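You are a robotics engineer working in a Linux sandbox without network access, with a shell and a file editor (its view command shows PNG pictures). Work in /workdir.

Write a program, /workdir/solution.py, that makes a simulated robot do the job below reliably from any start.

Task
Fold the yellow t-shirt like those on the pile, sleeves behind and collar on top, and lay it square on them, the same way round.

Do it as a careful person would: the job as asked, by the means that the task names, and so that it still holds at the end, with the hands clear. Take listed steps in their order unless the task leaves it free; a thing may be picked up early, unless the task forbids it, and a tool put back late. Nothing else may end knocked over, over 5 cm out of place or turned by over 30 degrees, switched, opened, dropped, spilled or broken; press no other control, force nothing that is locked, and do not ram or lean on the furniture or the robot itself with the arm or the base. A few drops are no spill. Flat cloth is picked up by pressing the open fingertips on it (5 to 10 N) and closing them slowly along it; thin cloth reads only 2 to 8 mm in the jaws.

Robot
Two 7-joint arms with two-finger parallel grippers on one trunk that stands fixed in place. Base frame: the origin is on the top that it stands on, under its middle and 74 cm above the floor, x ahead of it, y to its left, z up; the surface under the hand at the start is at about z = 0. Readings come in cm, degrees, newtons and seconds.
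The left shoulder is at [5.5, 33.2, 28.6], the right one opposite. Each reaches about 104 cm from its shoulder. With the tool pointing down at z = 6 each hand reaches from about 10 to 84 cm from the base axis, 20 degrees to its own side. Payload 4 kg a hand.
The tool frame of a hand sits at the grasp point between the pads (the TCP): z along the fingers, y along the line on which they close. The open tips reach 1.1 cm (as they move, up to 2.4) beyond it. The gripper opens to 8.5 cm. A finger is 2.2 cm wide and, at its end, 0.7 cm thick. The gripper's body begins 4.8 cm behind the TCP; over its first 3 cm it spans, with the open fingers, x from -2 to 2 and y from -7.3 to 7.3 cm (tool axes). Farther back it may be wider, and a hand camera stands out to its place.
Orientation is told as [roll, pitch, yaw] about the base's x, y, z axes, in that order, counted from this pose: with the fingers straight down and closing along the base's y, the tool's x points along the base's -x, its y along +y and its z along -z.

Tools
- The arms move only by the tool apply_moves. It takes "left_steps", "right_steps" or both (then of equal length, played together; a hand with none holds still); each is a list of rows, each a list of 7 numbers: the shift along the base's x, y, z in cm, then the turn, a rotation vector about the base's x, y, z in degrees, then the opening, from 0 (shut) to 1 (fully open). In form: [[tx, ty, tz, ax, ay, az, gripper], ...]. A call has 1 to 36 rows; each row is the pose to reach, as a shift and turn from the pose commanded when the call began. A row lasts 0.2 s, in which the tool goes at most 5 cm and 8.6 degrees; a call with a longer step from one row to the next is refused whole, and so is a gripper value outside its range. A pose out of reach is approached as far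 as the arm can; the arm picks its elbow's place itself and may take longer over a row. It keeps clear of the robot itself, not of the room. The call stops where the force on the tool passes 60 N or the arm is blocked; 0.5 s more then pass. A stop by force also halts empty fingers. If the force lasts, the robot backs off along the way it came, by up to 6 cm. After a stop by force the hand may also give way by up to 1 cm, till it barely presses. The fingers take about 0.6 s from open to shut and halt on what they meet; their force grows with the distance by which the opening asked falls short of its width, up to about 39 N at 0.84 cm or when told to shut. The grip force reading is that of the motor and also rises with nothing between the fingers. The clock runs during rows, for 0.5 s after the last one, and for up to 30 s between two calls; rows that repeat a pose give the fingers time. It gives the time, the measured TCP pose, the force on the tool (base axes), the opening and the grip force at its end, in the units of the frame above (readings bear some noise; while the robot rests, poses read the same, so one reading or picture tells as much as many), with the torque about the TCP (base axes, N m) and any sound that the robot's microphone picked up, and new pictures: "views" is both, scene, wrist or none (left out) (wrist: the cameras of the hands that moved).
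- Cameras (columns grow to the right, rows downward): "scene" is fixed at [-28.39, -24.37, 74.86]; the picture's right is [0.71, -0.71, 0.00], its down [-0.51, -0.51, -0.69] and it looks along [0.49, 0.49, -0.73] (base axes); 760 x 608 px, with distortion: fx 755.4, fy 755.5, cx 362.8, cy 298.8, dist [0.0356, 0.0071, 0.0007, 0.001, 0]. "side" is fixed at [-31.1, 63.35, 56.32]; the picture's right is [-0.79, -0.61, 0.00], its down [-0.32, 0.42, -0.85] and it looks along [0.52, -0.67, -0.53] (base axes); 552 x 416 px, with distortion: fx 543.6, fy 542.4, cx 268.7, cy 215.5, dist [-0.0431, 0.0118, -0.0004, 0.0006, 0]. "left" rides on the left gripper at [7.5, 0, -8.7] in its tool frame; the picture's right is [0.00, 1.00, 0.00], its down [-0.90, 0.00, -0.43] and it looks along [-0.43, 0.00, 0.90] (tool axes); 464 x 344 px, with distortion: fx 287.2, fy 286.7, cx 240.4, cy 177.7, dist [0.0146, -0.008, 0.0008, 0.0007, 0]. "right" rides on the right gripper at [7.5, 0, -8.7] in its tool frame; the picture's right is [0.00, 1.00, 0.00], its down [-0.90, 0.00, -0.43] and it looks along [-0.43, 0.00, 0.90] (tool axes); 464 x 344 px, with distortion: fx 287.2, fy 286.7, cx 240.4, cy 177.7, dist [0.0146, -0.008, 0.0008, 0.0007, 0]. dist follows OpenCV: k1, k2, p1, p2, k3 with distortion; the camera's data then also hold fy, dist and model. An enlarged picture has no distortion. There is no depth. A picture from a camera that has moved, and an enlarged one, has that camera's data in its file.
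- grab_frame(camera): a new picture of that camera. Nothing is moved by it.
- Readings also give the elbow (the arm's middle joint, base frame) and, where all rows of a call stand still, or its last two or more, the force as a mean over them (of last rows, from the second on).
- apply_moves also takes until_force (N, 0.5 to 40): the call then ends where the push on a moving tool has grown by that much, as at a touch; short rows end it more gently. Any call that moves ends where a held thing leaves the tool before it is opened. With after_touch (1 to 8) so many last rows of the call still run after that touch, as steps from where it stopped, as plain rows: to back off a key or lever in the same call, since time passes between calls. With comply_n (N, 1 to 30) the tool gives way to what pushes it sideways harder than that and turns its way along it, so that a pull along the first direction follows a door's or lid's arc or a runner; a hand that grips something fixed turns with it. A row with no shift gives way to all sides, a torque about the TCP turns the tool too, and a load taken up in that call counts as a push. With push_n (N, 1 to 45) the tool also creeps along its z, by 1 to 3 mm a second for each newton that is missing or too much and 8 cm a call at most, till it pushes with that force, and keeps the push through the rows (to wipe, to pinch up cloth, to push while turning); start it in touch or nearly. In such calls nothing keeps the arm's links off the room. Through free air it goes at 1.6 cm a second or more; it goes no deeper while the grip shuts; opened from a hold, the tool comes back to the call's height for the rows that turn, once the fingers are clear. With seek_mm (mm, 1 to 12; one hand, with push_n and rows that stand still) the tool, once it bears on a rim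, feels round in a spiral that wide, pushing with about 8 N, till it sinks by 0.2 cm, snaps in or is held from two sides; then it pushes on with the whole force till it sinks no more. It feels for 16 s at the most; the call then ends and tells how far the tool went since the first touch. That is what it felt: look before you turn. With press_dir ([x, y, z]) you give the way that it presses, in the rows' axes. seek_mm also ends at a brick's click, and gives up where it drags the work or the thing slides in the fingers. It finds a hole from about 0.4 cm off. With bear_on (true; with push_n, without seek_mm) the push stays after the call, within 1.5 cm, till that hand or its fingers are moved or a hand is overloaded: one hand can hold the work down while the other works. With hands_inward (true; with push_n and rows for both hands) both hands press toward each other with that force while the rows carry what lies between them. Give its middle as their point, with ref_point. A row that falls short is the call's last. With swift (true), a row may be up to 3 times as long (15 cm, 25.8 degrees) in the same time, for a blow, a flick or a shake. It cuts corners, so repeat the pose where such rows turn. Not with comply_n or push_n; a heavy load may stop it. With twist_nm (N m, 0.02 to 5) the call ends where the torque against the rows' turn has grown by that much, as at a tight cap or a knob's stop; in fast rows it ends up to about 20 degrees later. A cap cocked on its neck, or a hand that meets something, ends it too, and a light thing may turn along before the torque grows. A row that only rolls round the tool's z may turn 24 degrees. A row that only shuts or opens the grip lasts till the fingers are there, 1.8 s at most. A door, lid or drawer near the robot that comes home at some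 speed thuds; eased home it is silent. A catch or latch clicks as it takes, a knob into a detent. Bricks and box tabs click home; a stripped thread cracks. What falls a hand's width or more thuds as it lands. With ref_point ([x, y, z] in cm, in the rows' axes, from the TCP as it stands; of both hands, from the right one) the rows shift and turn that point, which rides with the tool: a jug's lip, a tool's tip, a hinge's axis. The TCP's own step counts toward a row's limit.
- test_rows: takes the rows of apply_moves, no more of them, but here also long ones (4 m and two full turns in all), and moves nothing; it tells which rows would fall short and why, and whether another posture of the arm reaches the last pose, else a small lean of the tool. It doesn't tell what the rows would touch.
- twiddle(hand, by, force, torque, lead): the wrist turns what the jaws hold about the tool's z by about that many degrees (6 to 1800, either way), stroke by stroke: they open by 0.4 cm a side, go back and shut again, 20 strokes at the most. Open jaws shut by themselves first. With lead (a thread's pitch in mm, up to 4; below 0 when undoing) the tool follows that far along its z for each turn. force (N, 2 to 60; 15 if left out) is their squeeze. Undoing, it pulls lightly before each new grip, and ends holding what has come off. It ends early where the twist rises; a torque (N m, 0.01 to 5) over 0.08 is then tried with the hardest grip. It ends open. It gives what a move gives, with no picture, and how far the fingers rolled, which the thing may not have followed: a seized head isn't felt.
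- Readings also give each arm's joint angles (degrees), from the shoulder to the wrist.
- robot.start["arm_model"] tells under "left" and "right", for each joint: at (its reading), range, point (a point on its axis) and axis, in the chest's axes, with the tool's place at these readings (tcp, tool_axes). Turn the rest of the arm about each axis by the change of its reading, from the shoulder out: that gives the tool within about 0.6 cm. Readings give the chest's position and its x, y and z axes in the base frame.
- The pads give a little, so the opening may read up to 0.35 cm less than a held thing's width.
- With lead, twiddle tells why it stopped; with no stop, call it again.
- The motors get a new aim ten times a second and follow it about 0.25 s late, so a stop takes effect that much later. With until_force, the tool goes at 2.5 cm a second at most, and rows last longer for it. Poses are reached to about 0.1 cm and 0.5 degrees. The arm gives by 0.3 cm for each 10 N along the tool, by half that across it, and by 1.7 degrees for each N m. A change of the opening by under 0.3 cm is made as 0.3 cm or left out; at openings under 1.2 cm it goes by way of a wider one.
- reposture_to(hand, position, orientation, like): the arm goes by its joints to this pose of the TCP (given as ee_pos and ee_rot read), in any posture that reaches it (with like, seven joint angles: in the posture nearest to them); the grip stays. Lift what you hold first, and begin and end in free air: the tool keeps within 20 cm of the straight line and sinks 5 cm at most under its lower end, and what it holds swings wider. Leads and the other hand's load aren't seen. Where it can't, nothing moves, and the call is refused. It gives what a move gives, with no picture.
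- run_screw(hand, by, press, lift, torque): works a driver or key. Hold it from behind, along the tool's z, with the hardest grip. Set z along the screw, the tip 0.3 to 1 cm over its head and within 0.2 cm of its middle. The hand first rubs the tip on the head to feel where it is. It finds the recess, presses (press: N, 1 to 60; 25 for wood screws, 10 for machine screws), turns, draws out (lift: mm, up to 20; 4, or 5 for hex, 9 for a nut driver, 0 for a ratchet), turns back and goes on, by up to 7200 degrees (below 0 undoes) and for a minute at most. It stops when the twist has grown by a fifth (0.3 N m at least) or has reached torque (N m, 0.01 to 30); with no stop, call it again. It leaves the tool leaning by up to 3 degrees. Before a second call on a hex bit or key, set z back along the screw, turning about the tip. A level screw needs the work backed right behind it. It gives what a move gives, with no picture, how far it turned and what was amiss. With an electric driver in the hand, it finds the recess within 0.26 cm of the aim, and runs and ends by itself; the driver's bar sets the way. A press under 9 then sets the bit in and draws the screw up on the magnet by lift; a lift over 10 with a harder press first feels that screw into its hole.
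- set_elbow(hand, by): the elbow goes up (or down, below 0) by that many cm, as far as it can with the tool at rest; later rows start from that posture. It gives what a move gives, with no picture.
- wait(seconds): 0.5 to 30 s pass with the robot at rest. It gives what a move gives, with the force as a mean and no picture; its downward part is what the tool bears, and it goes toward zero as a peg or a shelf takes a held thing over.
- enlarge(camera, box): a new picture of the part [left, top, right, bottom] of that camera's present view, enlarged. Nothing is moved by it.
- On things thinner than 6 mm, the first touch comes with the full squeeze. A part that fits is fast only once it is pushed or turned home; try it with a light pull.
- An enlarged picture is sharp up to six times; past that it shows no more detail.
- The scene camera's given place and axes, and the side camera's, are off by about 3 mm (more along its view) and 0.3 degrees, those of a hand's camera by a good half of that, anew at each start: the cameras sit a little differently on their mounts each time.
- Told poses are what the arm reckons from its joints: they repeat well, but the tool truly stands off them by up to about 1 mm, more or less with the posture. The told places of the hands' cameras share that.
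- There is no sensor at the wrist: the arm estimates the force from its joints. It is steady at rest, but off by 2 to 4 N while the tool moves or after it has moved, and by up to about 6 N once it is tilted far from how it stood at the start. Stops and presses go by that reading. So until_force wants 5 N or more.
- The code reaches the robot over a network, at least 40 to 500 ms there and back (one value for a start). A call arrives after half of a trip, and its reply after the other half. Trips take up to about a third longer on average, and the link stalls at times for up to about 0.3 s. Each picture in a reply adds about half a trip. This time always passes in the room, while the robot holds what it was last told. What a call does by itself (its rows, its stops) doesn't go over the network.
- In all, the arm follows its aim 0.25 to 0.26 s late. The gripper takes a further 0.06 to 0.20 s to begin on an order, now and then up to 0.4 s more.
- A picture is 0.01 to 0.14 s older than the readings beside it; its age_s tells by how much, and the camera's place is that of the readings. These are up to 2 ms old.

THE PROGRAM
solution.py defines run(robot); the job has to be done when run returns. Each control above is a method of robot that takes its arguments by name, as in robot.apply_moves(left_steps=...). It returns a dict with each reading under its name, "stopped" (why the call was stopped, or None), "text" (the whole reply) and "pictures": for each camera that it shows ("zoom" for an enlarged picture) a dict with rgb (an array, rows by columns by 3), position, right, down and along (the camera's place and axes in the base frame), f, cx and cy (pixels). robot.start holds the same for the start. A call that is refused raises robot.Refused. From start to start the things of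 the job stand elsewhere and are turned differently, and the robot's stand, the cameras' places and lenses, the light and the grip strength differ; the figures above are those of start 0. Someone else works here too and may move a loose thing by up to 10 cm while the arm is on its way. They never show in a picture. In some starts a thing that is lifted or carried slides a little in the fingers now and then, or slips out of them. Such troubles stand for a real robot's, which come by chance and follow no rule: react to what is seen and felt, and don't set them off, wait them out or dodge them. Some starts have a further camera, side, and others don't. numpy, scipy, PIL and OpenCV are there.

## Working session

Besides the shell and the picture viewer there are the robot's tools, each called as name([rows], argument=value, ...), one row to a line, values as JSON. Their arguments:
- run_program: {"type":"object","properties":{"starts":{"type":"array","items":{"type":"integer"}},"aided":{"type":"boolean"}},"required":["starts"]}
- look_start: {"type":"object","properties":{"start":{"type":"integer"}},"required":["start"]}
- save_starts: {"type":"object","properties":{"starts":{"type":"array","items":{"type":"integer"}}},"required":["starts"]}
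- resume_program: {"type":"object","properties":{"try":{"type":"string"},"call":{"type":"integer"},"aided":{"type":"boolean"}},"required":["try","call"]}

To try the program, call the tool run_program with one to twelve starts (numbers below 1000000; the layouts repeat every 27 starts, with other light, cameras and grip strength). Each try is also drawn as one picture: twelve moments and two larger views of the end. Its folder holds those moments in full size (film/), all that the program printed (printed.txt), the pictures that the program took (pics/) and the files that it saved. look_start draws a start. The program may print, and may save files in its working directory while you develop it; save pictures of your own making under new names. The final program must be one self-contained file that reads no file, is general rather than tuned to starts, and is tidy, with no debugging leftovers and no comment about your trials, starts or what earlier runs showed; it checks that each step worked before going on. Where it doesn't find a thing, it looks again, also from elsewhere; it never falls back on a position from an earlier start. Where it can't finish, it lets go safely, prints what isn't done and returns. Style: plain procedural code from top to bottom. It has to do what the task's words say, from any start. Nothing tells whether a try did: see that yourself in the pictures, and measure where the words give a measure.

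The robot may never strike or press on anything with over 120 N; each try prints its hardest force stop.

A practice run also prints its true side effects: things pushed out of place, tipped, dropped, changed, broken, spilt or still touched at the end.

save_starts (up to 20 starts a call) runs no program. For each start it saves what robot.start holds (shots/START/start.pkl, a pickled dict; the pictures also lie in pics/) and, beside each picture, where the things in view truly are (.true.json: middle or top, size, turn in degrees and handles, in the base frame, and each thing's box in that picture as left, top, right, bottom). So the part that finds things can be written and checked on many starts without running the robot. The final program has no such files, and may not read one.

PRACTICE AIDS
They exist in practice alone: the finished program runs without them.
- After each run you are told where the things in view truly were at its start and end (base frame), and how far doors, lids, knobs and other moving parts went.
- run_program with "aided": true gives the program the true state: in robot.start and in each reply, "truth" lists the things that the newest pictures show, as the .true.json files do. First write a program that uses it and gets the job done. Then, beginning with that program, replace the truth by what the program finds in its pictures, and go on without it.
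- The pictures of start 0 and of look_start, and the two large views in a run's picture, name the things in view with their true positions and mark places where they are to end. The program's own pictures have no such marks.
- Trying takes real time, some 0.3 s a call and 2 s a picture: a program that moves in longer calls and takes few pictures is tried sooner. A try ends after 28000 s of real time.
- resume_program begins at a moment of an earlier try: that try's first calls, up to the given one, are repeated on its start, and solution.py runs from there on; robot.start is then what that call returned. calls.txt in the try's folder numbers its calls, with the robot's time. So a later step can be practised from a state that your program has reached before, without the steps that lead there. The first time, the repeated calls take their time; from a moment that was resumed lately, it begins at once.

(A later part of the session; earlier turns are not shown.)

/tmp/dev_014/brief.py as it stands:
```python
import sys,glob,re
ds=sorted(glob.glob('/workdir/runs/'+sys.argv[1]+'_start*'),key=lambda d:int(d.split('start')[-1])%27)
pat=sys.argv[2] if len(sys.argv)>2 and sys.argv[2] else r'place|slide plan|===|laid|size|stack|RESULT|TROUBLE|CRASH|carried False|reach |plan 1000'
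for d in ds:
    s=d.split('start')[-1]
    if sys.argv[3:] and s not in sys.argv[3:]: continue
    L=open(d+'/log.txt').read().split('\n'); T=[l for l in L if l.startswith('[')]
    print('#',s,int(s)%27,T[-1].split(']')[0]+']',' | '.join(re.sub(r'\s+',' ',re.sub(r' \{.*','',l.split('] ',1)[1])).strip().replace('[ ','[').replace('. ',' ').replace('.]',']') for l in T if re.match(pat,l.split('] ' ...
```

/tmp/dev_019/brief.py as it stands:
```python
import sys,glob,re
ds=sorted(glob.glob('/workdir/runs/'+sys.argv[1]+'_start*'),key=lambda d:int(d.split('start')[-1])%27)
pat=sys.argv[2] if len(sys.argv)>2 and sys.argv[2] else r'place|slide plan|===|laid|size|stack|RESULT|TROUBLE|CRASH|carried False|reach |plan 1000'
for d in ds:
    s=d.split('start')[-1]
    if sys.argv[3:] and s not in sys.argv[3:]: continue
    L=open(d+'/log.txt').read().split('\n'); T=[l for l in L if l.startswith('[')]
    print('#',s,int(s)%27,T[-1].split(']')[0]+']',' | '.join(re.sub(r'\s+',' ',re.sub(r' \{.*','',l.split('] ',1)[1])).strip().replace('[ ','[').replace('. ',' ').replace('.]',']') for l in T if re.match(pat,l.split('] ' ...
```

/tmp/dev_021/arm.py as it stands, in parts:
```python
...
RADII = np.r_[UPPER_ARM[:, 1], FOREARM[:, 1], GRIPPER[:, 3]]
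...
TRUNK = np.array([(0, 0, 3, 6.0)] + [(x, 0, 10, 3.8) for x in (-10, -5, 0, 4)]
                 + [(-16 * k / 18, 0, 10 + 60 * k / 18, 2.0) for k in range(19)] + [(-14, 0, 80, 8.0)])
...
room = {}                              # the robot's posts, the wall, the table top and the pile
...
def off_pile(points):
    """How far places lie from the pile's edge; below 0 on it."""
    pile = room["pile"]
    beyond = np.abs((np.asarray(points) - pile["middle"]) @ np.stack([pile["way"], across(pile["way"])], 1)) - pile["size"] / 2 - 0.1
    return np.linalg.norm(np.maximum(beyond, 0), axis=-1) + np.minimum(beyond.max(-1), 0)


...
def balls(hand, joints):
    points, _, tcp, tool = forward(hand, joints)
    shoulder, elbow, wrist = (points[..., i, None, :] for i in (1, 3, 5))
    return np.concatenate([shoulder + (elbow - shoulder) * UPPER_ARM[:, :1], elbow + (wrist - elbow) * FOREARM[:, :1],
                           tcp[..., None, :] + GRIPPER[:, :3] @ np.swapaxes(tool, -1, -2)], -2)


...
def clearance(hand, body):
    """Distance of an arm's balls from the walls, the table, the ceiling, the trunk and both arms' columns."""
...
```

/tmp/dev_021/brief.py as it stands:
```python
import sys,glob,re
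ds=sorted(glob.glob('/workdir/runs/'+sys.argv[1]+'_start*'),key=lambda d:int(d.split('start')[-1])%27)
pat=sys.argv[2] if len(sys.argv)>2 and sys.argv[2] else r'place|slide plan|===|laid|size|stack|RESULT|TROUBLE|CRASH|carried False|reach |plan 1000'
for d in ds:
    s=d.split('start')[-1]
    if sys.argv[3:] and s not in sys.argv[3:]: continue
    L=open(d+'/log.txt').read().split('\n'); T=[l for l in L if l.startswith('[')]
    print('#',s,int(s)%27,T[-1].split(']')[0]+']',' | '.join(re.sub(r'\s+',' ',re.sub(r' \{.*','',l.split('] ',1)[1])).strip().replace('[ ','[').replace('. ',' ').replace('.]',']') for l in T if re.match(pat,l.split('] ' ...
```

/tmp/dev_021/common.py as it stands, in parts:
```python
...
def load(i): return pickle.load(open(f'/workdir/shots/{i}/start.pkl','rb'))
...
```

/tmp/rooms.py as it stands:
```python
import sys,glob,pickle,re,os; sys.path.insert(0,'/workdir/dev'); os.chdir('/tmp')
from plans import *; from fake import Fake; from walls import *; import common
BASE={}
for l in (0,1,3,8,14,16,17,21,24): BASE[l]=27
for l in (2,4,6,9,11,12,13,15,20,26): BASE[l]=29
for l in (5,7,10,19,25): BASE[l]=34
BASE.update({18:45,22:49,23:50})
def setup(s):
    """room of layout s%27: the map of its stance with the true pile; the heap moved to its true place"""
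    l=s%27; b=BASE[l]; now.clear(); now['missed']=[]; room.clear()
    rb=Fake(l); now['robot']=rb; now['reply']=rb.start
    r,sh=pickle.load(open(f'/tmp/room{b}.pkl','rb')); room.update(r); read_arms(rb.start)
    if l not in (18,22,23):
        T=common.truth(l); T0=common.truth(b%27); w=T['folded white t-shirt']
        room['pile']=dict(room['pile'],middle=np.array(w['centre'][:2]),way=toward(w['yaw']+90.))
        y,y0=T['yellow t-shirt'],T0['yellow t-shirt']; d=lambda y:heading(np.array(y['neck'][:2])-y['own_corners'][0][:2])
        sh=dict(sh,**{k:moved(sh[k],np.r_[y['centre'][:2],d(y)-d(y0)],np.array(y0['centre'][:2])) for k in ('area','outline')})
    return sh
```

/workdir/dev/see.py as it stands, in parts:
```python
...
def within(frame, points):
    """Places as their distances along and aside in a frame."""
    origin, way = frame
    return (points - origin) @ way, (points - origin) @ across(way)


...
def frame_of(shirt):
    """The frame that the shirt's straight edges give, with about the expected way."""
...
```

View /workdir/dev/v.png

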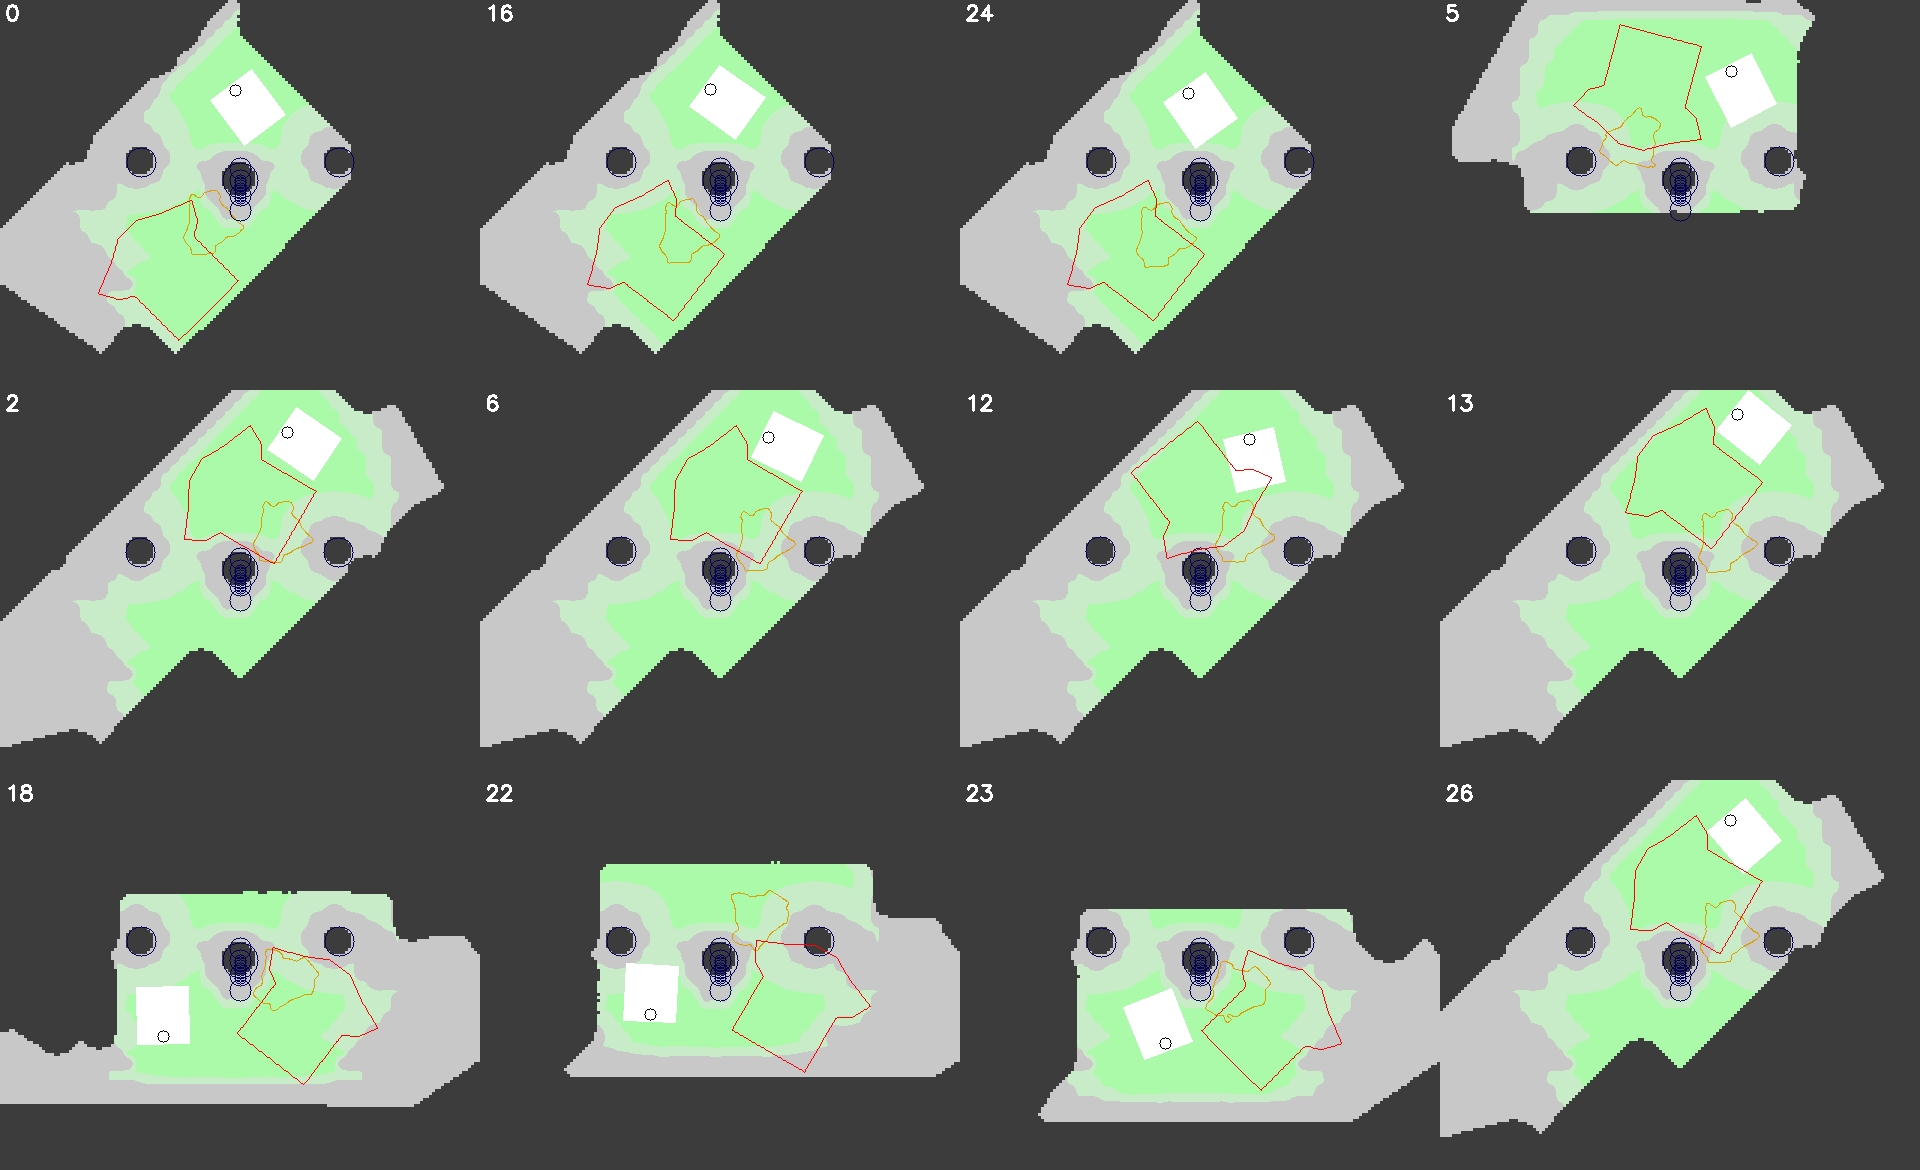

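```bash
cd /workdir; python dev/states.py 022 '1:8' 60 270 1 618 600 607 610 594 617; python dev/brief.py 022 'place|===|laid|size|stack|RESULT|TROUBLE|CRASH|carried False|plan ' 618 600 607 610 594 617 | cut -c1-1500
```

```text
# 594 0 [2780s t=607.1] plan 0.2 | place [-27 17] -30 [9, 3, 7, 25, 3] | plan 2.0 | === lay | plan 3.8 | laid 27.1 44.4 print 0.16000000000000003 | === spread [5.9 0 ] 0 | plan 8.2 | spread size [36.9 41.8] [34 35.5 36.2 34.7 33.3] True | === pull 0.7 | plan 10.1 | spread size [37 41.3] [34.1 35.4 36.6 34.9 33.3] True | === side 1 [9.3 8.1] | plan 28.5 | === side -1 [10.3 8.7] | plan 2.8 | === half [38 16.4] [16 16.3 16.3 16.3 16.4 16.3 16.3 16 16 16 15.6] | plan 6.0 | stack [18.8 16.9] | plan 1.5 | === transfer [19.3 16.6] | plan 26.6 | RESULT [-1.1 0 0.7 -0.7] 0 [19.3 18.5]
# 600 6 [3106s t=567.9] plan 0.2 | place [23 -5] 60 [14, 19, 8, 16, 17] | plan 0.3 | === lay | plan 16.3 | laid 24.0 44.2 print 0.20000000000000004 | === spread [10.7 -0.8] 1 | plan 15.5 | spread size [36 43.2] [33.3 34.7 35.4 33.4 32 ] True | === pull 1.7 | plan 6.8 | spread size [37.1 42.9] [34.9 36.2 36.3 34.6 33.4] True | === side -1 [9.3 8.1] | plan 20.2 | === side 1 [9.6 8.8] | plan 30.5 | === half [37 18.4] [17.1 16.9 17.3 17.8 18.4 18.5 18.4 18.1 18.1 18.3 17.8] | plan 11.7 | stack [19.1 18.7] | plan 0.2 | === transfer [19.3 18.6] | plan 7.7 | RESULT [0.6 0.6 1.5 0.4] 2 [21.5 20.6] | === transfer [21.5 20.6] | plan 7.4 | RESULT [1.2 -0.4 0.6 0.7] 0 [21.1 19.8]
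# 607 13 [3376s t=712.8] plan 0.3 | place [29 -3] -150 [11, 6, 21, 6, 5] | plan 0.5 | plan 0.1 | === lay | plan 9.0 | laid 21.3 22.9 print 2.0400000000000005 | plan 0.3 | === lay | plan 5.6 | laid 23.9 39.5 print 25.520000000000007 | === spread [8.3 -0.1] -2 | plan 10.1 | spread size [32.6 41.5] [31.3 32.2 30.1 28.7 29.5] False | === pull 5.4 | plan 16.0 | spread size [35.2 41.2] [34.6 35.1 32.7 32 32.7] False | === pull 2.2 | plan 29.6 | spread size [36.9 39.6] [34.6 35.7 35.5 32.1 31.4] True | === side 1 [9.3 8.1] | plan 24.8 | === side -1 [9.2 7.9] | plan 39.0 | plan 0.4 | === half [35 18.7] [15.2 15.4 16.2 16.3 17.3 17.6 19.1 16.5 15 17.5 17.1] | plan 6.9 | stack [17.4 18.4] | === transfer [17.4 18.4] | plan 10.4 | RESULT [-0.4 -1 1.4 -0.2] 0 [18.9 19.8]
# 610 16 [2979s t=753.8] plan 0.2 | place [-25 21] 53 [9, 10, 8, 5, 15] | plan 1.9 | === lay | plan 7.7 | laid 25.7 42.8 print 0.12000000000000002 | === spread [7.7 -0.7] -1 | plan 13.0 | spread size [36.8 43.8] [34.3 35.8 36.3 34.2 33 ] True | === pull 0.8 | plan 19.8 | spread size [37.6 43.5] [34.9 36.5 37.2 35 34.1] True | === side -1 [9.3 8.1] | plan 14.8 | === side 1 [10.3 8.4] | plan 4.5 | === half [38.4 16.6] [15.3 15.6 16.1 16.3 16.3 16.4 16.3 16.3 16.4 16.4 16.6] | plan 9.0 | stack [19 16.7] | plan 2.0 | === transfer [19.2 16.6] | plan 26.1 | RESULT [0.6 0.3 1.6 -0.8] 7 [21.4 19.1] | === transfer [21.4 19.1] | plan 9.8 | RESULT [1.2 0.5 0.2 1.3] -1 [21.7 20.5]
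# 617 23 [2788s t=560.2] plan 0.2 | place [-23 -21] -53 [15, 13, 10, 22, 6] | plan 3.3 | === lay | plan 11.5 | laid 26.6 42.4 print 0.12000000000000002 | === spread [7.5 -1.3] 3 | plan 13.6 | spread size [37 41] [34.7 36.1 36.6 34 33.2] True | === pull 0.7 | plan 21.7 | spread size [37.7 41.5] [34.6 36.8 36.9 35 33.8] True | === side 1 [9.3 8.1] | plan 18.4 | === side -1 [10.2 8 ] | plan 6.0 | === half [37.6 17.3] [16.1 16.5 17 17.2 17.4 17.4 17.4 17.2 17.2 17.2 17.1] | plan 9.3 | stack [18.4 17.7] | plan 3.1 | === transfer [18.8 17.6] | plan 6.6 | RESULT [-0.3 0 0.7 -0.3] 1 [19.9 18.5]
# 618 24 [2956s t=713.3] plan 0.3 | place [-25 21] 53 [9, 9, 8, 4, 14] | plan 1.3 | === lay | plan 6.8 | laid 24.6 42.3 print 0.24000000000000005 | === spread [11 -0.9] 2 | plan 14.0 | spread size [36.3 43.2] [34.2 35.6 34 32.6 32.3] False | === pull 1.7 | plan 31.9 | spread size [36.9 42.7] [34.8 36.4 35.1 33.8 33.4] False | === side -1 [9.3 8.1] | plan 20.6 | === side 1 [9.4 8.3] | plan 6.3 | === half [37.2 18.4] [15.9 16.3 16.6 17 17.2 17.4 17.5 17.7 17.8 18.3 18.2] | plan 9.5 | stack [18.4 18.3] | plan 2.4 | === transfer [18.4 18.6] | plan 26.8 | RESULT [-0 -0.8 1.7 1.3] -4 [19.4 20.9] | === transfer [19.4 20.9] | plan 25.1 | RESULT [0.7 -1.2 0.3 1.8] 0 [20 19.9] | TROUBLE the folded shirt isn't square on the pile
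```

View /workdir/dev/v.png

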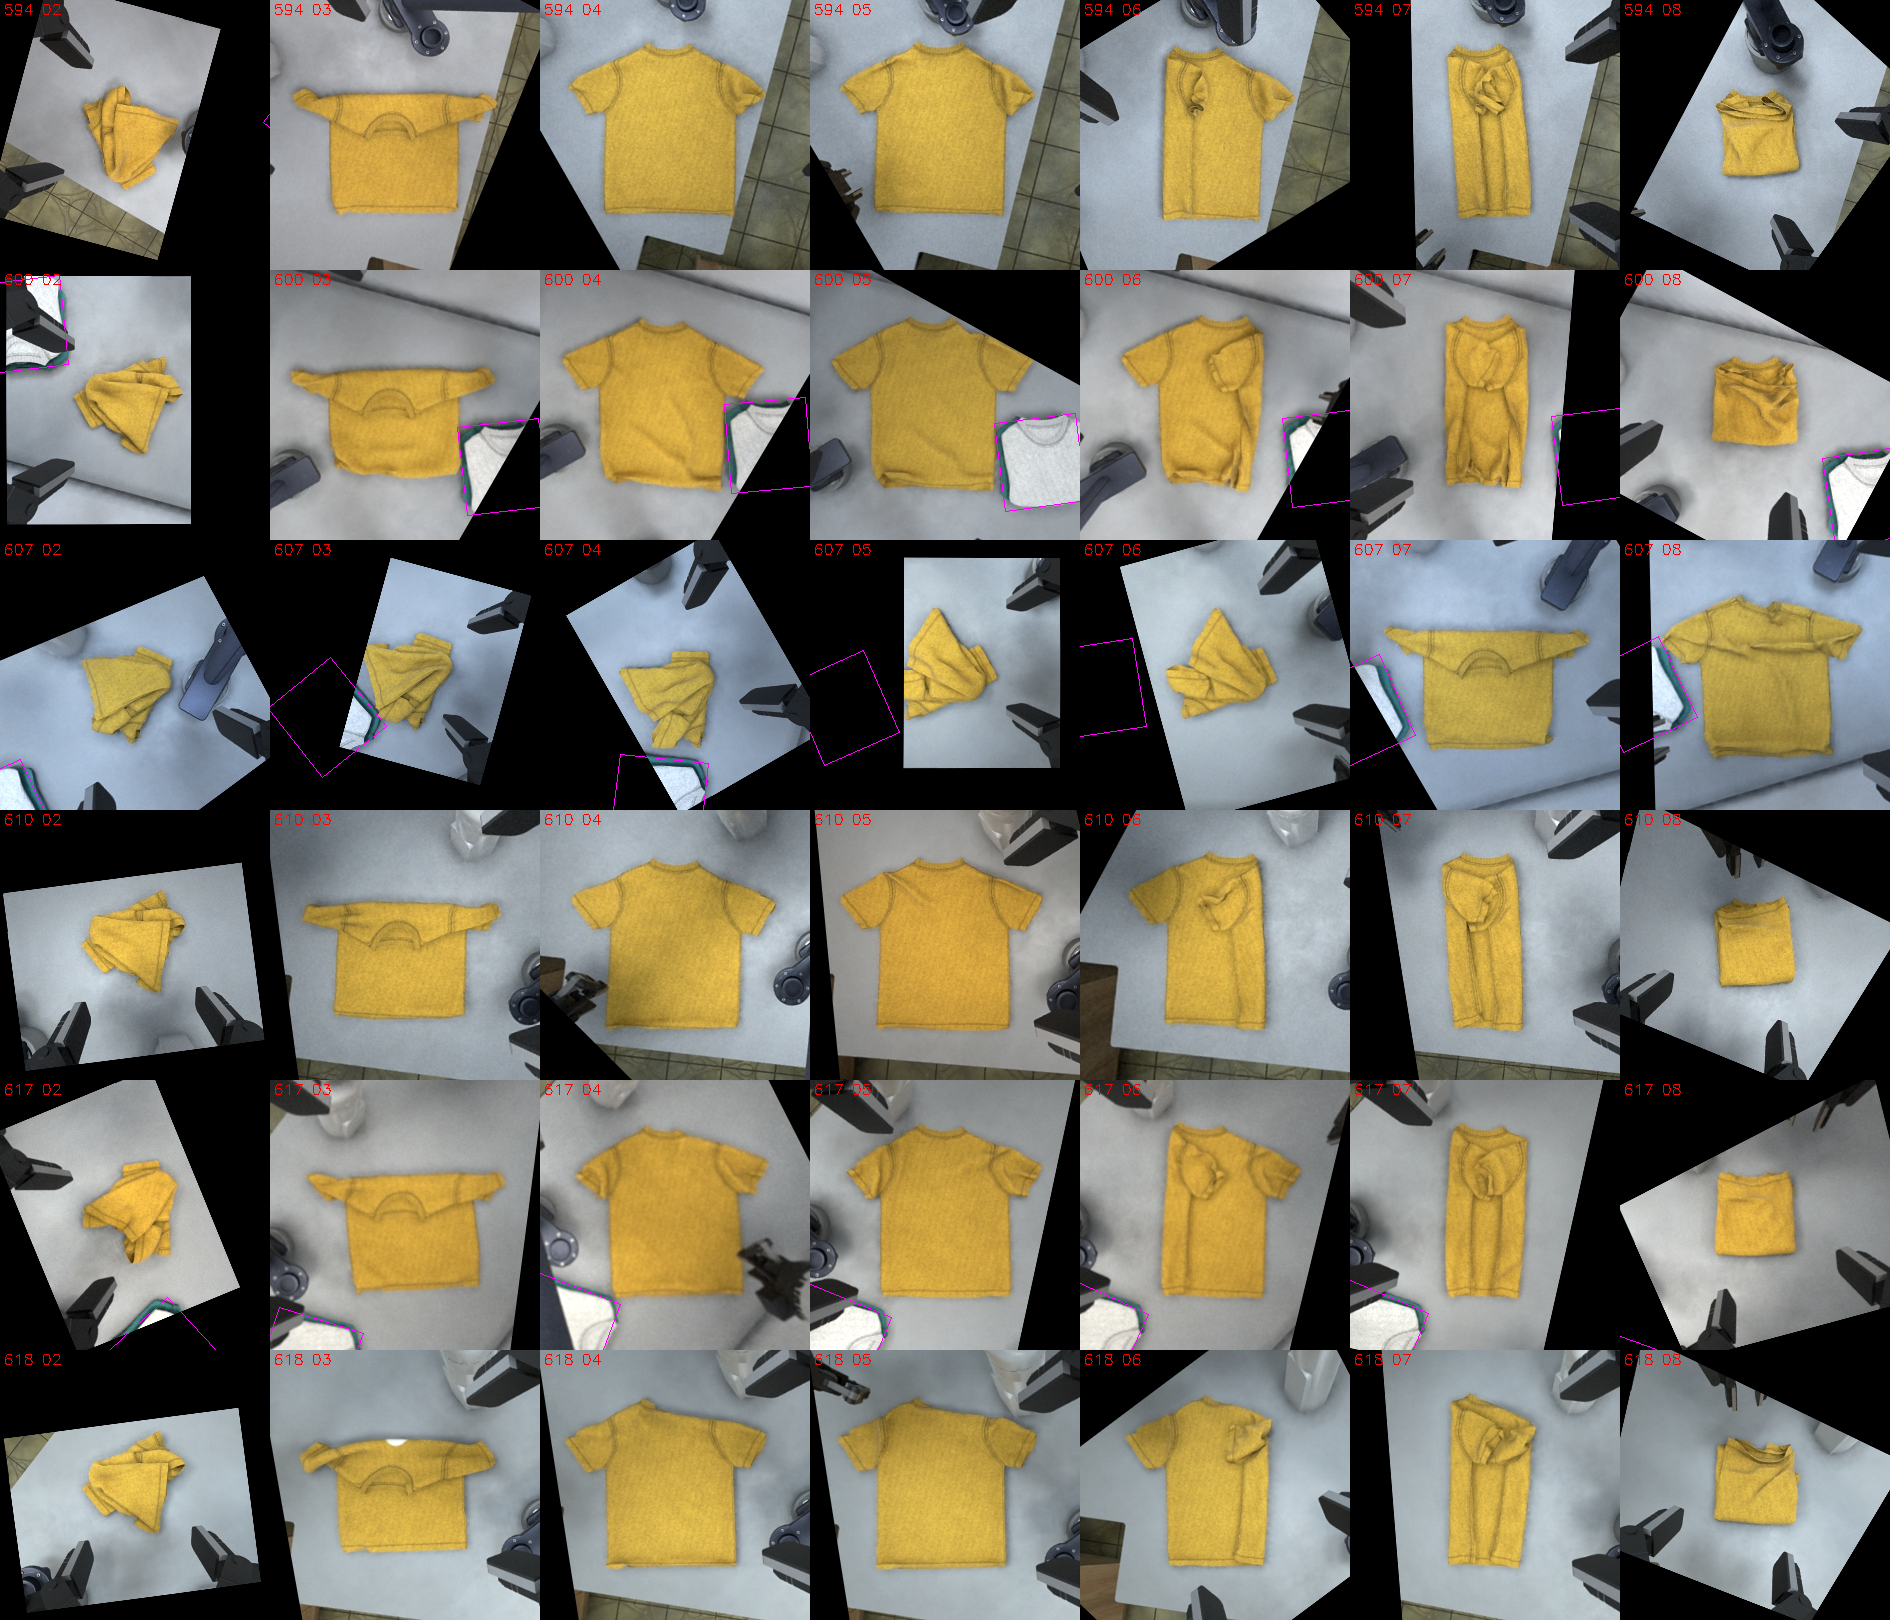

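```bash
cd /workdir; cat > /tmp/t9.py <<'E'
import glob,pickle,sys; sys.path.insert(0,'/workdir/dev')
from plans import *
for d in sorted(glob.glob('/workdir/runs/%s_start*'%sys.argv[1])):
    for f in sorted(glob.glob(d+'/state*.pkl'))[-4:]:
        tag,sh,rm,Y,more=pickle.load(open(f,'rb')); room.update(rm); fr=frame_of(sh); a,b=within(fr,sh['area'])
        if a.max()<26 and Y: print(d[-3:],f[-6:-4],'on pile' if off_pile(sh['area'].mean(0))<0 else 'table  ',np.round([np.ptp(a),np.ptp(b)],1),{k:Y[k] for k in Y if k in('size','yaw','top_z','lies_open')})
print(Y)
E
python /tmp/t9.py 022; grep -h "meet the robot" runs/02[012]*/log.txt | cut -c1-200 | sed 's/.*\] //' | sort | uniq -c | sort -rn | head -20; cat > /tmp/t10.py <<'E'
from rooms import *
setup(2); j=np.array([101,25,29,94,-31,92,94.]); b=balls('left',j); print(clearance('left',b))
D=np.linalg.norm(b[:,None]-TRUNK[:,:3],axis=-1)-RADII[:,None]-TRUNK[:,3]; print(D.min(1).round(1),TRUNK[D.min(0).argmin()]); print(b.round(1)[9:])
E
cd /tmp; python t10.py
```

```text
594 08 table   [19.3 17.3] {'top_z': 4.6, 'lies_open': 0.26}
594 09 table   [19.8 16.9] {'top_z': 4.7, 'lies_open': 0.26}
594 10 on pile [19.8 18.7] {'top_z': 7.3, 'lies_open': 0.3}
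596 09 table   [23.8 18.8] {'top_z': 5.6, 'lies_open': 0.28}
596 10 table   [23.7 18.5] {'top_z': 5.6, 'lies_open': 0.28}
596 11 table   [23.6 18.9] {'top_z': 5.5, 'lies_open': 0.28}
596 12 table   [23.5 20.3] {'top_z': 5.5, 'lies_open': 0.29}
599 07 table   [18.9 17.4] {'top_z': 3.9, 'lies_open': 0.27}
599 08 on pile [19.6 18.3] {'top_z': 7.6, 'lies_open': 0.29}
600 08 table   [19.5 19. ] {'top_z': 6.1, 'lies_open': 0.29}
600 09 table   [19.9 18.9] {'top_z': 4.5, 'lies_open': 0.29}
600 10 on pile [21.8 21.1] {'top_z': 7.5, 'lies_open': 0.34}
600 11 on pile [21.6 20.1] {'top_z': 7.2, 'lies_open': 0.34}
606 11 table   [18.2 23.2] {'top_z': 6.1, 'lies_open': 0.32}
606 12 table   [18.5 24.8] {'top_z': 4.3, 'lies_open': 0.33}
606 13 on pile [19.5 25.2] {'top_z': 6.7, 'lies_open': 0.39}
606 14 on pile [19.7 25. ] {'top_z': 7.4, 'lies_open': 0.4}
607 14 table   [17.7 18.9] {'top_z': 4.3, 'lies_open': 0.31}
607 15 on pile [19.5 20.1] {'top_z': 8.2, 'lies_open': 0.31}
610 08 table   [19.4 16.9] {'top_z': 3.4, 'lies_open': 0.27}
610 09 table   [19.7 16.7] {'top_z': 3.4, 'lies_open': 0.27}
610 10 on pile [22.1 19.4] {'top_z': 8.1, 'lies_open': 0.31}
610 11 on pile [22.9 21. ] {'top_z': 7.5, 'lies_open': 0.33}
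612 11 table   [18.8 19. ] {'top_z': 5.0, 'lies_open': 0.27}
612 12 table   [19.4 19. ] {'top_z': 5.2, 'lies_open': 0.27}
613 08 table   [19.6 17.4] {'top_z': 3.7, 'lies_open': 0.26}
613 09 on pile [19.8 19. ] {'top_z': 7.5, 'lies_open': 0.3}
616 02 table   [21.  21.4] {'top_z': 6.0, 'lies_open': 0.24}
616 03 table   [21.7 21.2] {'top_z': 5.2, 'lies_open': 0.25}
617 08 table   [18.6 17.9] {'top_z': 3.6, 'lies_open': 0.28}
617 09 table   [19.3 17.8] {'top_z': 3.4, 'lies_open': 0.28}
617 10 on pile [20.2 18.8] {'top_z': 7.4, 'lies_open': 0.3}
618 08 table   [18.6 18.6] {'top_z': 3.9, 'lies_open': 0.28}
618 09 table   [18.9 19. ] {'top_z': 3.6, 'lies_open': 0.28}
618 10 on pile [19.9 21.2] {'top_z': 8.2, 'lies_open': 0.32}
618 11 on pile [20.4 20.2] {'top_z': 8.1, 'lies_open': 0.32}
{'name': 'yellow t-shirt', 'centre': [23.8, -0.8, 5.2], 'corners': [[21.4, -12.7, 5.0], [37.3, -3.7, 4.5], [24.9, 11.6, 6.1], [12.0, 2.4, 5.3]], 'top_z': 8.1, 'own_corners': [[26.2, 10.1, 5.5], [32.4, -0.8, 4.7], [26.2, 2.6, 5.6], [28.5, 3.7, 4.9]], 'lies_open': 0.32, 'neck': [33.1, 3.8, 4.2]}
      3      SHORT ["left hand out of reach, approached as far as the arm can: row 1 (row 1: the arm would meet the robot's body; short by 3.0 cm and 4.0 degrees)"]
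      1 test right hand would fall short: row 9, 10 (row 9: the arm would meet the robot's body; short by 17.2 cm and 23.0 degrees; another posture of the arm reaches the last pose) 
      1 test left hand would fall short: row 9, 10 (row 9: the arm would meet the robot's body; short by 17.7 cm and 23.0 degrees; another posture of the arm reaches the last pose) 
      1 test left hand would fall short: row 9, 10 (row 9: the arm would meet the robot's body; short by 17.6 cm and 23.0 degrees; another posture of the arm reaches the last pose) 
      1 test left hand would fall short: row 9, 10 (row 9: the arm would meet the robot's body; short by 16.7 cm and 22.0 degrees; another posture of the arm reaches the last pose) 
      1 test left hand would fall short: row 9, 10 (row 9: the arm would meet the robot's body; short by 16.2 cm and 21.0 degrees; another posture of the arm reaches the last pose) 
      1 test left hand would fall short: row 9, 10 (row 9: the arm would meet the robot's body; short by 13.8 cm and 18.0 degrees; another posture of the arm reaches the last pose) 
      1      SHORT ["left hand out of reach, approached as far as the arm can: row 20 (row 20: the arm would meet the robot's body; short by 2.7 cm and 3.0 degrees)"]
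      1      SHORT ["left hand out of reach, approached as far as the arm can: row 1 (row 1: the arm would meet the robot's body; short by 3.2 cm and 0.0 degrees)"]
0.24438810348510742
[25.7 23.7 21.  17.8 11.5 13.8 14.6 16.2 18.3 14.   6.6  9.1  6.3  3.6
  2.   5.   0.2] [-4.44444444  0.         26.66666667  2.        ]
[[  9.3  -9.   46.2]
 [  2.7  -6.7  42.3]
 [  3.7 -10.1  40.5]
 [  4.4  -5.7  36.9]
 [ -3.4  -7.9  36.7]
 [  1.   -1.4  33.2]
 [  2.5  -6.5  30.6]
 [ -0.5  -2.4  27.7]]
```

```bash
cd /workdir; python dev/states.py 022 '-3:' 36 310 2 610 618 600 594 613 617 599 607; grep -v 'cuff score' runs/022_start610/log.txt | sed -n '/=== transfer/,/RESULT/p' | cut -c1-220 | head -42
```

```text
[2509s t=674.3] === transfer [19.2 16.6] 
[2510s t=674.3] plan 26.1 {'right': ([-12.1, 17.9, 0.3], [-0.14, 0.11, -0.98], 30), 'left': ([-16.2, 29.2, 0.3], [0.14, -0.11, -0.98], 30)} 
[2517s t=679.5] hop left [155, 18, -29, 134, 22, 41, 16] 
[2522s t=682.7] hop right [88, 40, -28, 93, 19, 43, -161] 
[2523s t=682.7] test every row is in reach 
[2524s t=682.7] moved? 0.0 1.2000000000000002 257.6 
[2541s t=685.1] move True 
     right [-11.86, 17.73, 2.86] [0.4, -10.3, 141.4] F [-0.8, 0.3, 5.1] open 4.32 [94, 47, -19, 96, 15, 31, -157]
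     left [-16.52, 29.36, 2.95] [-0.6, -10.2, -38.3] F [-0.4, -3.0, 8.8] open 4.32 [168, 33, -16, 140, 43, 22, -6]
     own [[-30.9, 19.3, 0.5], [-28.0, 15.0, 0.8], [-24.7, 22.6, 1.4], [-20.1, 15.4, 1.1]] neck [-30.8, 18.5, 0.2] open 0.27 top 3.3
[2600s t=687.3] move True 
     right [-11.86, 17.82, 3.02] [0.1, -10.4, 141.6] F [-0.8, 0.1, 6.4] open 0.72 [94, 47, -19, 96, 15, 31, -157]
     left [-16.58, 29.32, 3.14] [-0.3, -10.0, -38.6] F [0.3, -4.9, 13.6] open 0.65 [166, 32, -17, 139, 43, 23, -5]
     own [[-29.9, 20.4, 0.5], [-26.9, 16.0, 0.8], [-23.9, 23.7, 1.5], [-19.3, 16.4, 1.1]] neck [-29.9, 19.6, 0.2] open 0.25 top 3.3
[2702s t=693.3] move True 
     right [10.76, 7.96, 30.39] [0.7, -21.2, 161.0] F [-3.5, 1.3, -1.0] open 0.65 [35, 21, -45, 92, -7, 71, -95]
     left [0.84, 17.27, 30.47] [12.4, -22.9, -21.3] F [3.3, -5.3, 0.8] open 0.6 [118, -4, -17, 117, 14, 88, 62]
     own [[0.0, 17.3, 11.7], [5.9, 7.6, 14.8], [2.3, 13.7, 17.7], [7.6, 9.1, 17.4]] neck [4.6, 15.4, 10.5] open 0.1 top 30.3
[2774s t=698.5] move True 
     right [28.18, -10.9, 7.78] [-5.9, -8.3, 177.3] F [-1.1, 1.8, 3.1] open 0.65 [8, 32, -36, 127, 16, 30, -58]
     left [17.27, -4.7, 7.88] [15.0, -7.3, -4.0] F [3.7, -4.4, 0.9] open 0.53 [90, 38, 13, 103, 3, 53, 102]
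     own [[20.9, 8.3, 3.1], [32.6, -1.9, 4.7], [25.7, 0.1, 4.6], [30.4, -0.5, 5.2]] neck [28.2, 8.0, 4.1] open 0.29 top 8.2
[2824s t=702.0] move True 
     right [26.52, -13.51, 14.29] [-5.8, -8.2, 177.3] F [-1.7, -0.5, 0.1] open 3.17 [-4, 20, -46, 127, 7, 41, -49]
     left [15.55, -7.12, 14.3] [15.0, -7.1, -4.0] F [-1.0, 0.1, -2.3] open 3.12 [92, 34, 13, 95, 3, 65, 101]
     own [[20.7, 8.2, 2.8], [32.7, -1.9, 4.7], [25.6, 0.2, 4.5], [30.3, -0.5, 5.2]] neck [28.1, 7.9, 4.1] open 0.31 top 8.1
[2824s t=702.0] carried True 17 17 
[2826s t=704.5] hop left [79, 2, 0, 109, 0, 68, 90] 
[2829s t=708.1] hop left [19, -8, -9, 121, -28, 58, 76] 
[2832s t=711.2] hop right [-5, 14, -1, 124, 0, 42, -90] 
[2832s t=711.2] look left 1.0 
[2833s t=712.6] move True 
     left [25.86, 8.57, 30.02] [0.0, 25.4, 90.0] F [-1.4, -2.1, 0.2] open 8.47 [19, -8, -9, 121, -28, 58, 76]
[2835s t=714.6] move True 
     left [25.86, 8.57, 30.03] [0.0, 25.4, 90.0] F [-1.4, -2.1, 0.2] open 3.19 [19, -8, -9, 121, -28, 58, 76]
[2835s t=714.6] shirt 1 [25.1 -2.2] 362 hidden 0 slant 0.19 
[2835s t=714.6] RESULT [ 0.6  0.3  1.6 -0.8] 7 [21.4 19.1] 
[2835s t=714.6] === transfer [21.4 19.1] 
[2836s t=714.6] plan 9.8 {'left': ([15.7, -7.2, 4.1], [0.0, 0.0, -1.0], 0), 'right': ([26.3, -13.8, 4.1], [-0.16, 0.08, -0.98], 0)} 
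[2839s t=719.0] hop left [76, 26, 0, 107, 0, 47, 130] 
[2841s t=721.8] hop right [27, 15, -7, 126, -10, 44, -53] 
[2841s t=721.8] test every row is in reach 
```

View /workdir/dev/v.png

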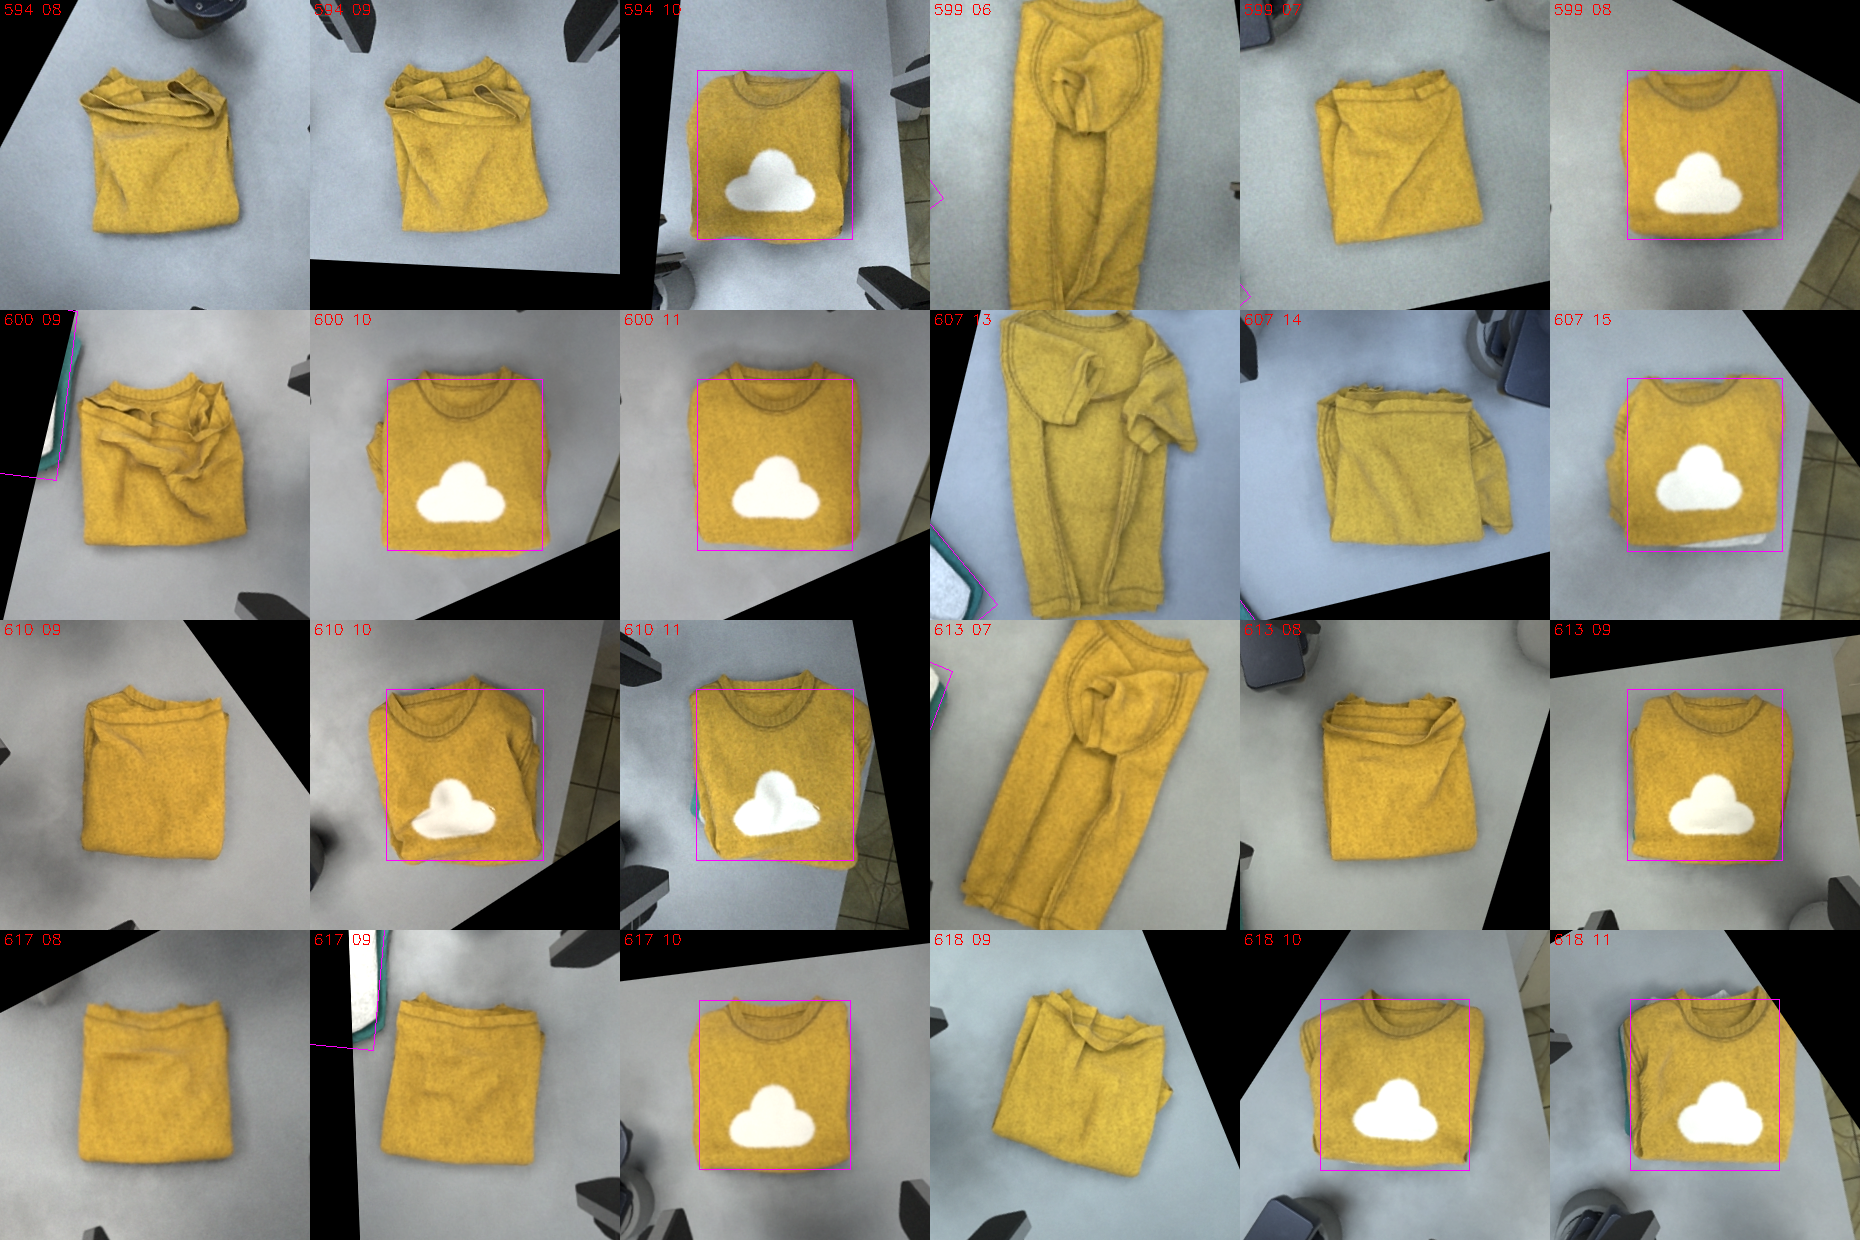

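```bash
cd /workdir; grep -v 'cuff score' runs/022_start607/log.txt | sed -n '/place/,/laid 23/p' | grep -v -E 'hop|^     (left|right)|move True|own|look' | cut -c1-200; echo; grep -v 'cuff score' runs/022_start606/log.txt | sed -n '/=== spread/,/carried/p' | cut -c1-200; grep -h 'moved?' runs/02[012]*/log.txt | awk '{s=$4+$5; if (s>5) print}' 
```

```text
[680s t=129.9] place [29. -3.] -150 [11, 6, 21, 6, 5] 
[724s t=181.3] shirt 1 [ 10.9 -15.1] 158 hidden 0 slant 0.16 
[732s t=189.1] shirt 1 [  4.  -14.9] 64 hidden 0 slant 0.34 
[734s t=189.1] reach 43.8 
[753s t=189.1] slide plan 11.3 2.8 [  4. -15.   0.] [ 30.  -9. -15.] 4.6 
[753s t=189.1] plan 0.5 {'left': ([4.0, -14.9, 1.0], [0.0, 0.0, -1.0], 150)} 
[770s t=208.3] test every row is in reach 
[791s t=213.1] move False STOP stopped in row 7 (left hand): the force on the tool changed by as much as was asked; the commanded pose now lies on the 
[832s t=223.9] shirt 1 [33.  -9.2] 198 hidden 1 slant 0.21 
[832s t=223.9] reach 1000.0 
[841s t=223.9] slide plan 6.9 1.9 [33. -9.  0.] [ 27.  -9. -45.] 1.8 
[841s t=223.9] plan 0.1 {'left': ([33.0, -9.2, 1.0], [0.0, 0.0, -1.0], 0)} 
[845s t=230.1] test every row is in reach 
[862s t=234.6] move False STOP stopped in row 7 (left hand): the force on the tool changed by as much as was asked; the commanded pose now lies on the 
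[894s t=244.0] shirt 1 [25.1 -8.1] 90 hidden 0 slant 0.16 
[895s t=244.0] reach 9.0 
[895s t=244.0] === lay 
[896s t=244.0] plan 9.0 {'right': ([25.1, -13.7, 0.1], [0.0, 0.0, -1.0], 0), 'left': ([24.3, -0.1, 0.1], [0.0, -0.17, -0.98], 30)} 
[910s t=258.6] test every row is in reach 
[911s t=258.6] moved? 38.400000000000006 0.0 231.12000000000003 
[959s t=287.7] shirt 2 [ 29.3 -10.5] 304 hidden 0 slant 0.34 
[959s t=287.7] laid 21.3 22.9 print 2.0400000000000005 
[959s t=287.7] reach 18.0 
[962s t=287.7] slide plan 7.0 1.5 [ 29. -10.   0.] [25. -8. 15.] 2.8 
[962s t=287.7] plan 0.3 {'left': ([29.3, -10.5, 1.0], [0.0, 0.0, -1.0], 0)} 
[971s t=294.1] test every row is in reach 
[1064s t=298.8] move False STOP stopped in row 7 (left hand): the force on the tool changed by as much as was asked; the commanded pose now lies on the 
[1221s t=316.5] shirt 1 [25.6 -8.7] 310 hidden 0 slant 0.19 
[1221s t=316.5] reach 5.6 
[1221s t=316.5] === lay 
[1222s t=316.5] plan 5.6 {'right': ([34.4, -15.7, 0.1], [0.0, 0.0, -1.0], 0), 'left': ([18.1, 0.8, 0.1], [0.0, 0.0, -1.0], 0)} 
[1234s t=325.7] test every row is in reach 
[1236s t=325.7] moved? 0.0 0.0 239.08000000000004 
[1509s t=341.7] carried True 6 6 
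[1525s t=352.5] shirt 1 [27.2 -2.7] 690 hidden 0 slant 0.19 
[1525s t=352.5] laid 23.9 39.5 print 25.520000000000007 

[1590s t=342.5] === spread [6.3 0.4] -2 
[1591s t=342.5] plan 11.8 {'right': ([43.6, -2.4, 0.1], [0.0, 0.0, -1.0], 0), 'left': ([28.6, 16.9, 0.1], [-0.1, 0.14, -0.98], 0)} 
[1603s t=353.1] hop left [40, 21, 2, 124, 3, 44, 14] 
[1616s t=364.9] hop right [23, 39, -26, 94, 20, 52, -110] 
[1617s t=364.9] test every row is in reach 
[1618s t=364.9] moved? 0.0 0.24000000000000005 244.40000000000003 
[1626s t=367.7] move True 
     right [43.7, -2.31, 2.56] [0.3, 0.0, 126.0] F [-2.0, 0.1, 5.6] open 3.2 [26, 47, -21, 97, 24, 40, -113]
     left [28.88, 16.6, 2.73] [0.0, -10.1, 125.5] F [1.0, 1.2, 6.7] open 3.2 [39, 35, 0, 128, 6, 27, 11]
     own [[26.7, 16.8, 0.1], [44.5, -4.9, 1.2], [31.1, -23.3, 5.8], [5.8, 11.2, 0.7]] neck [24.0, -3.3, 0.6] open 0.67 top 6.4
[1650s t=369.3] move True 
     right [43.68, -2.29, 2.64] [0.3, 0.1, 125.5] F [-1.8, -1.7, 6.1] open 0.2 [26, 47, -21, 97, 24, 41, -114]
     left [28.84, 16.53, 2.74] [0.2, -10.0, 125.4] F [0.4, -0.2, 7.0] open 0.4 [38, 35, 0, 128, 5, 27, 11]
     own [[28.5, 17.7, 0.1], [45.0, -4.1, 1.5], [31.3, -22.2, 5.2], [6.1, 11.7, 0.7]] neck [24.4, -2.5, 0.6] open 0.66 top 6.1
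[1759s t=376.8] move True 
     right [47.73, 0.34, 3.18] [-10.6, -5.0, 126.2] F [-3.2, -0.7, 2.1] open 0.2 [25, 45, -16, 100, 15, 26, -103]
     left [32.81, 18.91, 3.44] [-23.0, -19.8, 129.6] F [-1.0, 0.3, 1.5] open 0.36 [62, 42, 16, 121, 22, 39, -13]
     own [[33.0, 21.0, 1.4], [49.4, 0.2, 1.3], [29.4, -21.3, 5.2], [10.1, 14.3, 0.8]] neck [14.6, -6.5, 0.4] open 0.83 top 5.3
[1794s t=379.5] move True 
     right [48.56, 0.95, 12.48] [-10.7, -4.5, 126.2] F [-0.8, -1.0, -0.5] open 3.08 [22, 38, -21, 94, 14, 40, -102]
     left [33.55, 19.45, 12.51] [-22.9, -19.6, 129.4] F [0.5, 0.5, 0.9] open 3.17 [61, 29, 15, 118, 21, 53, -7]
     own [[37.1, 23.1, 0.2], [51.4, 1.6, 11.0], [30.2, -20.4, 5.0], [11.1, 14.2, 0.9]] neck [17.3, -6.5, 0.4] open 0.86 top 11.5
[1794s t=379.5] carried True 10 10 
[664s t=249.3] moved? 0.0 5.400000000000001 241.24000000000004 
[911s t=258.6] moved? 38.400000000000006 0.0 231.12000000000003 
[2842s t=721.8] moved? 0.0 5.280000000000001 240.12000000000003 
[2126s t=428.8] moved? 0.0 6.000000000000001 239.32000000000005 
```

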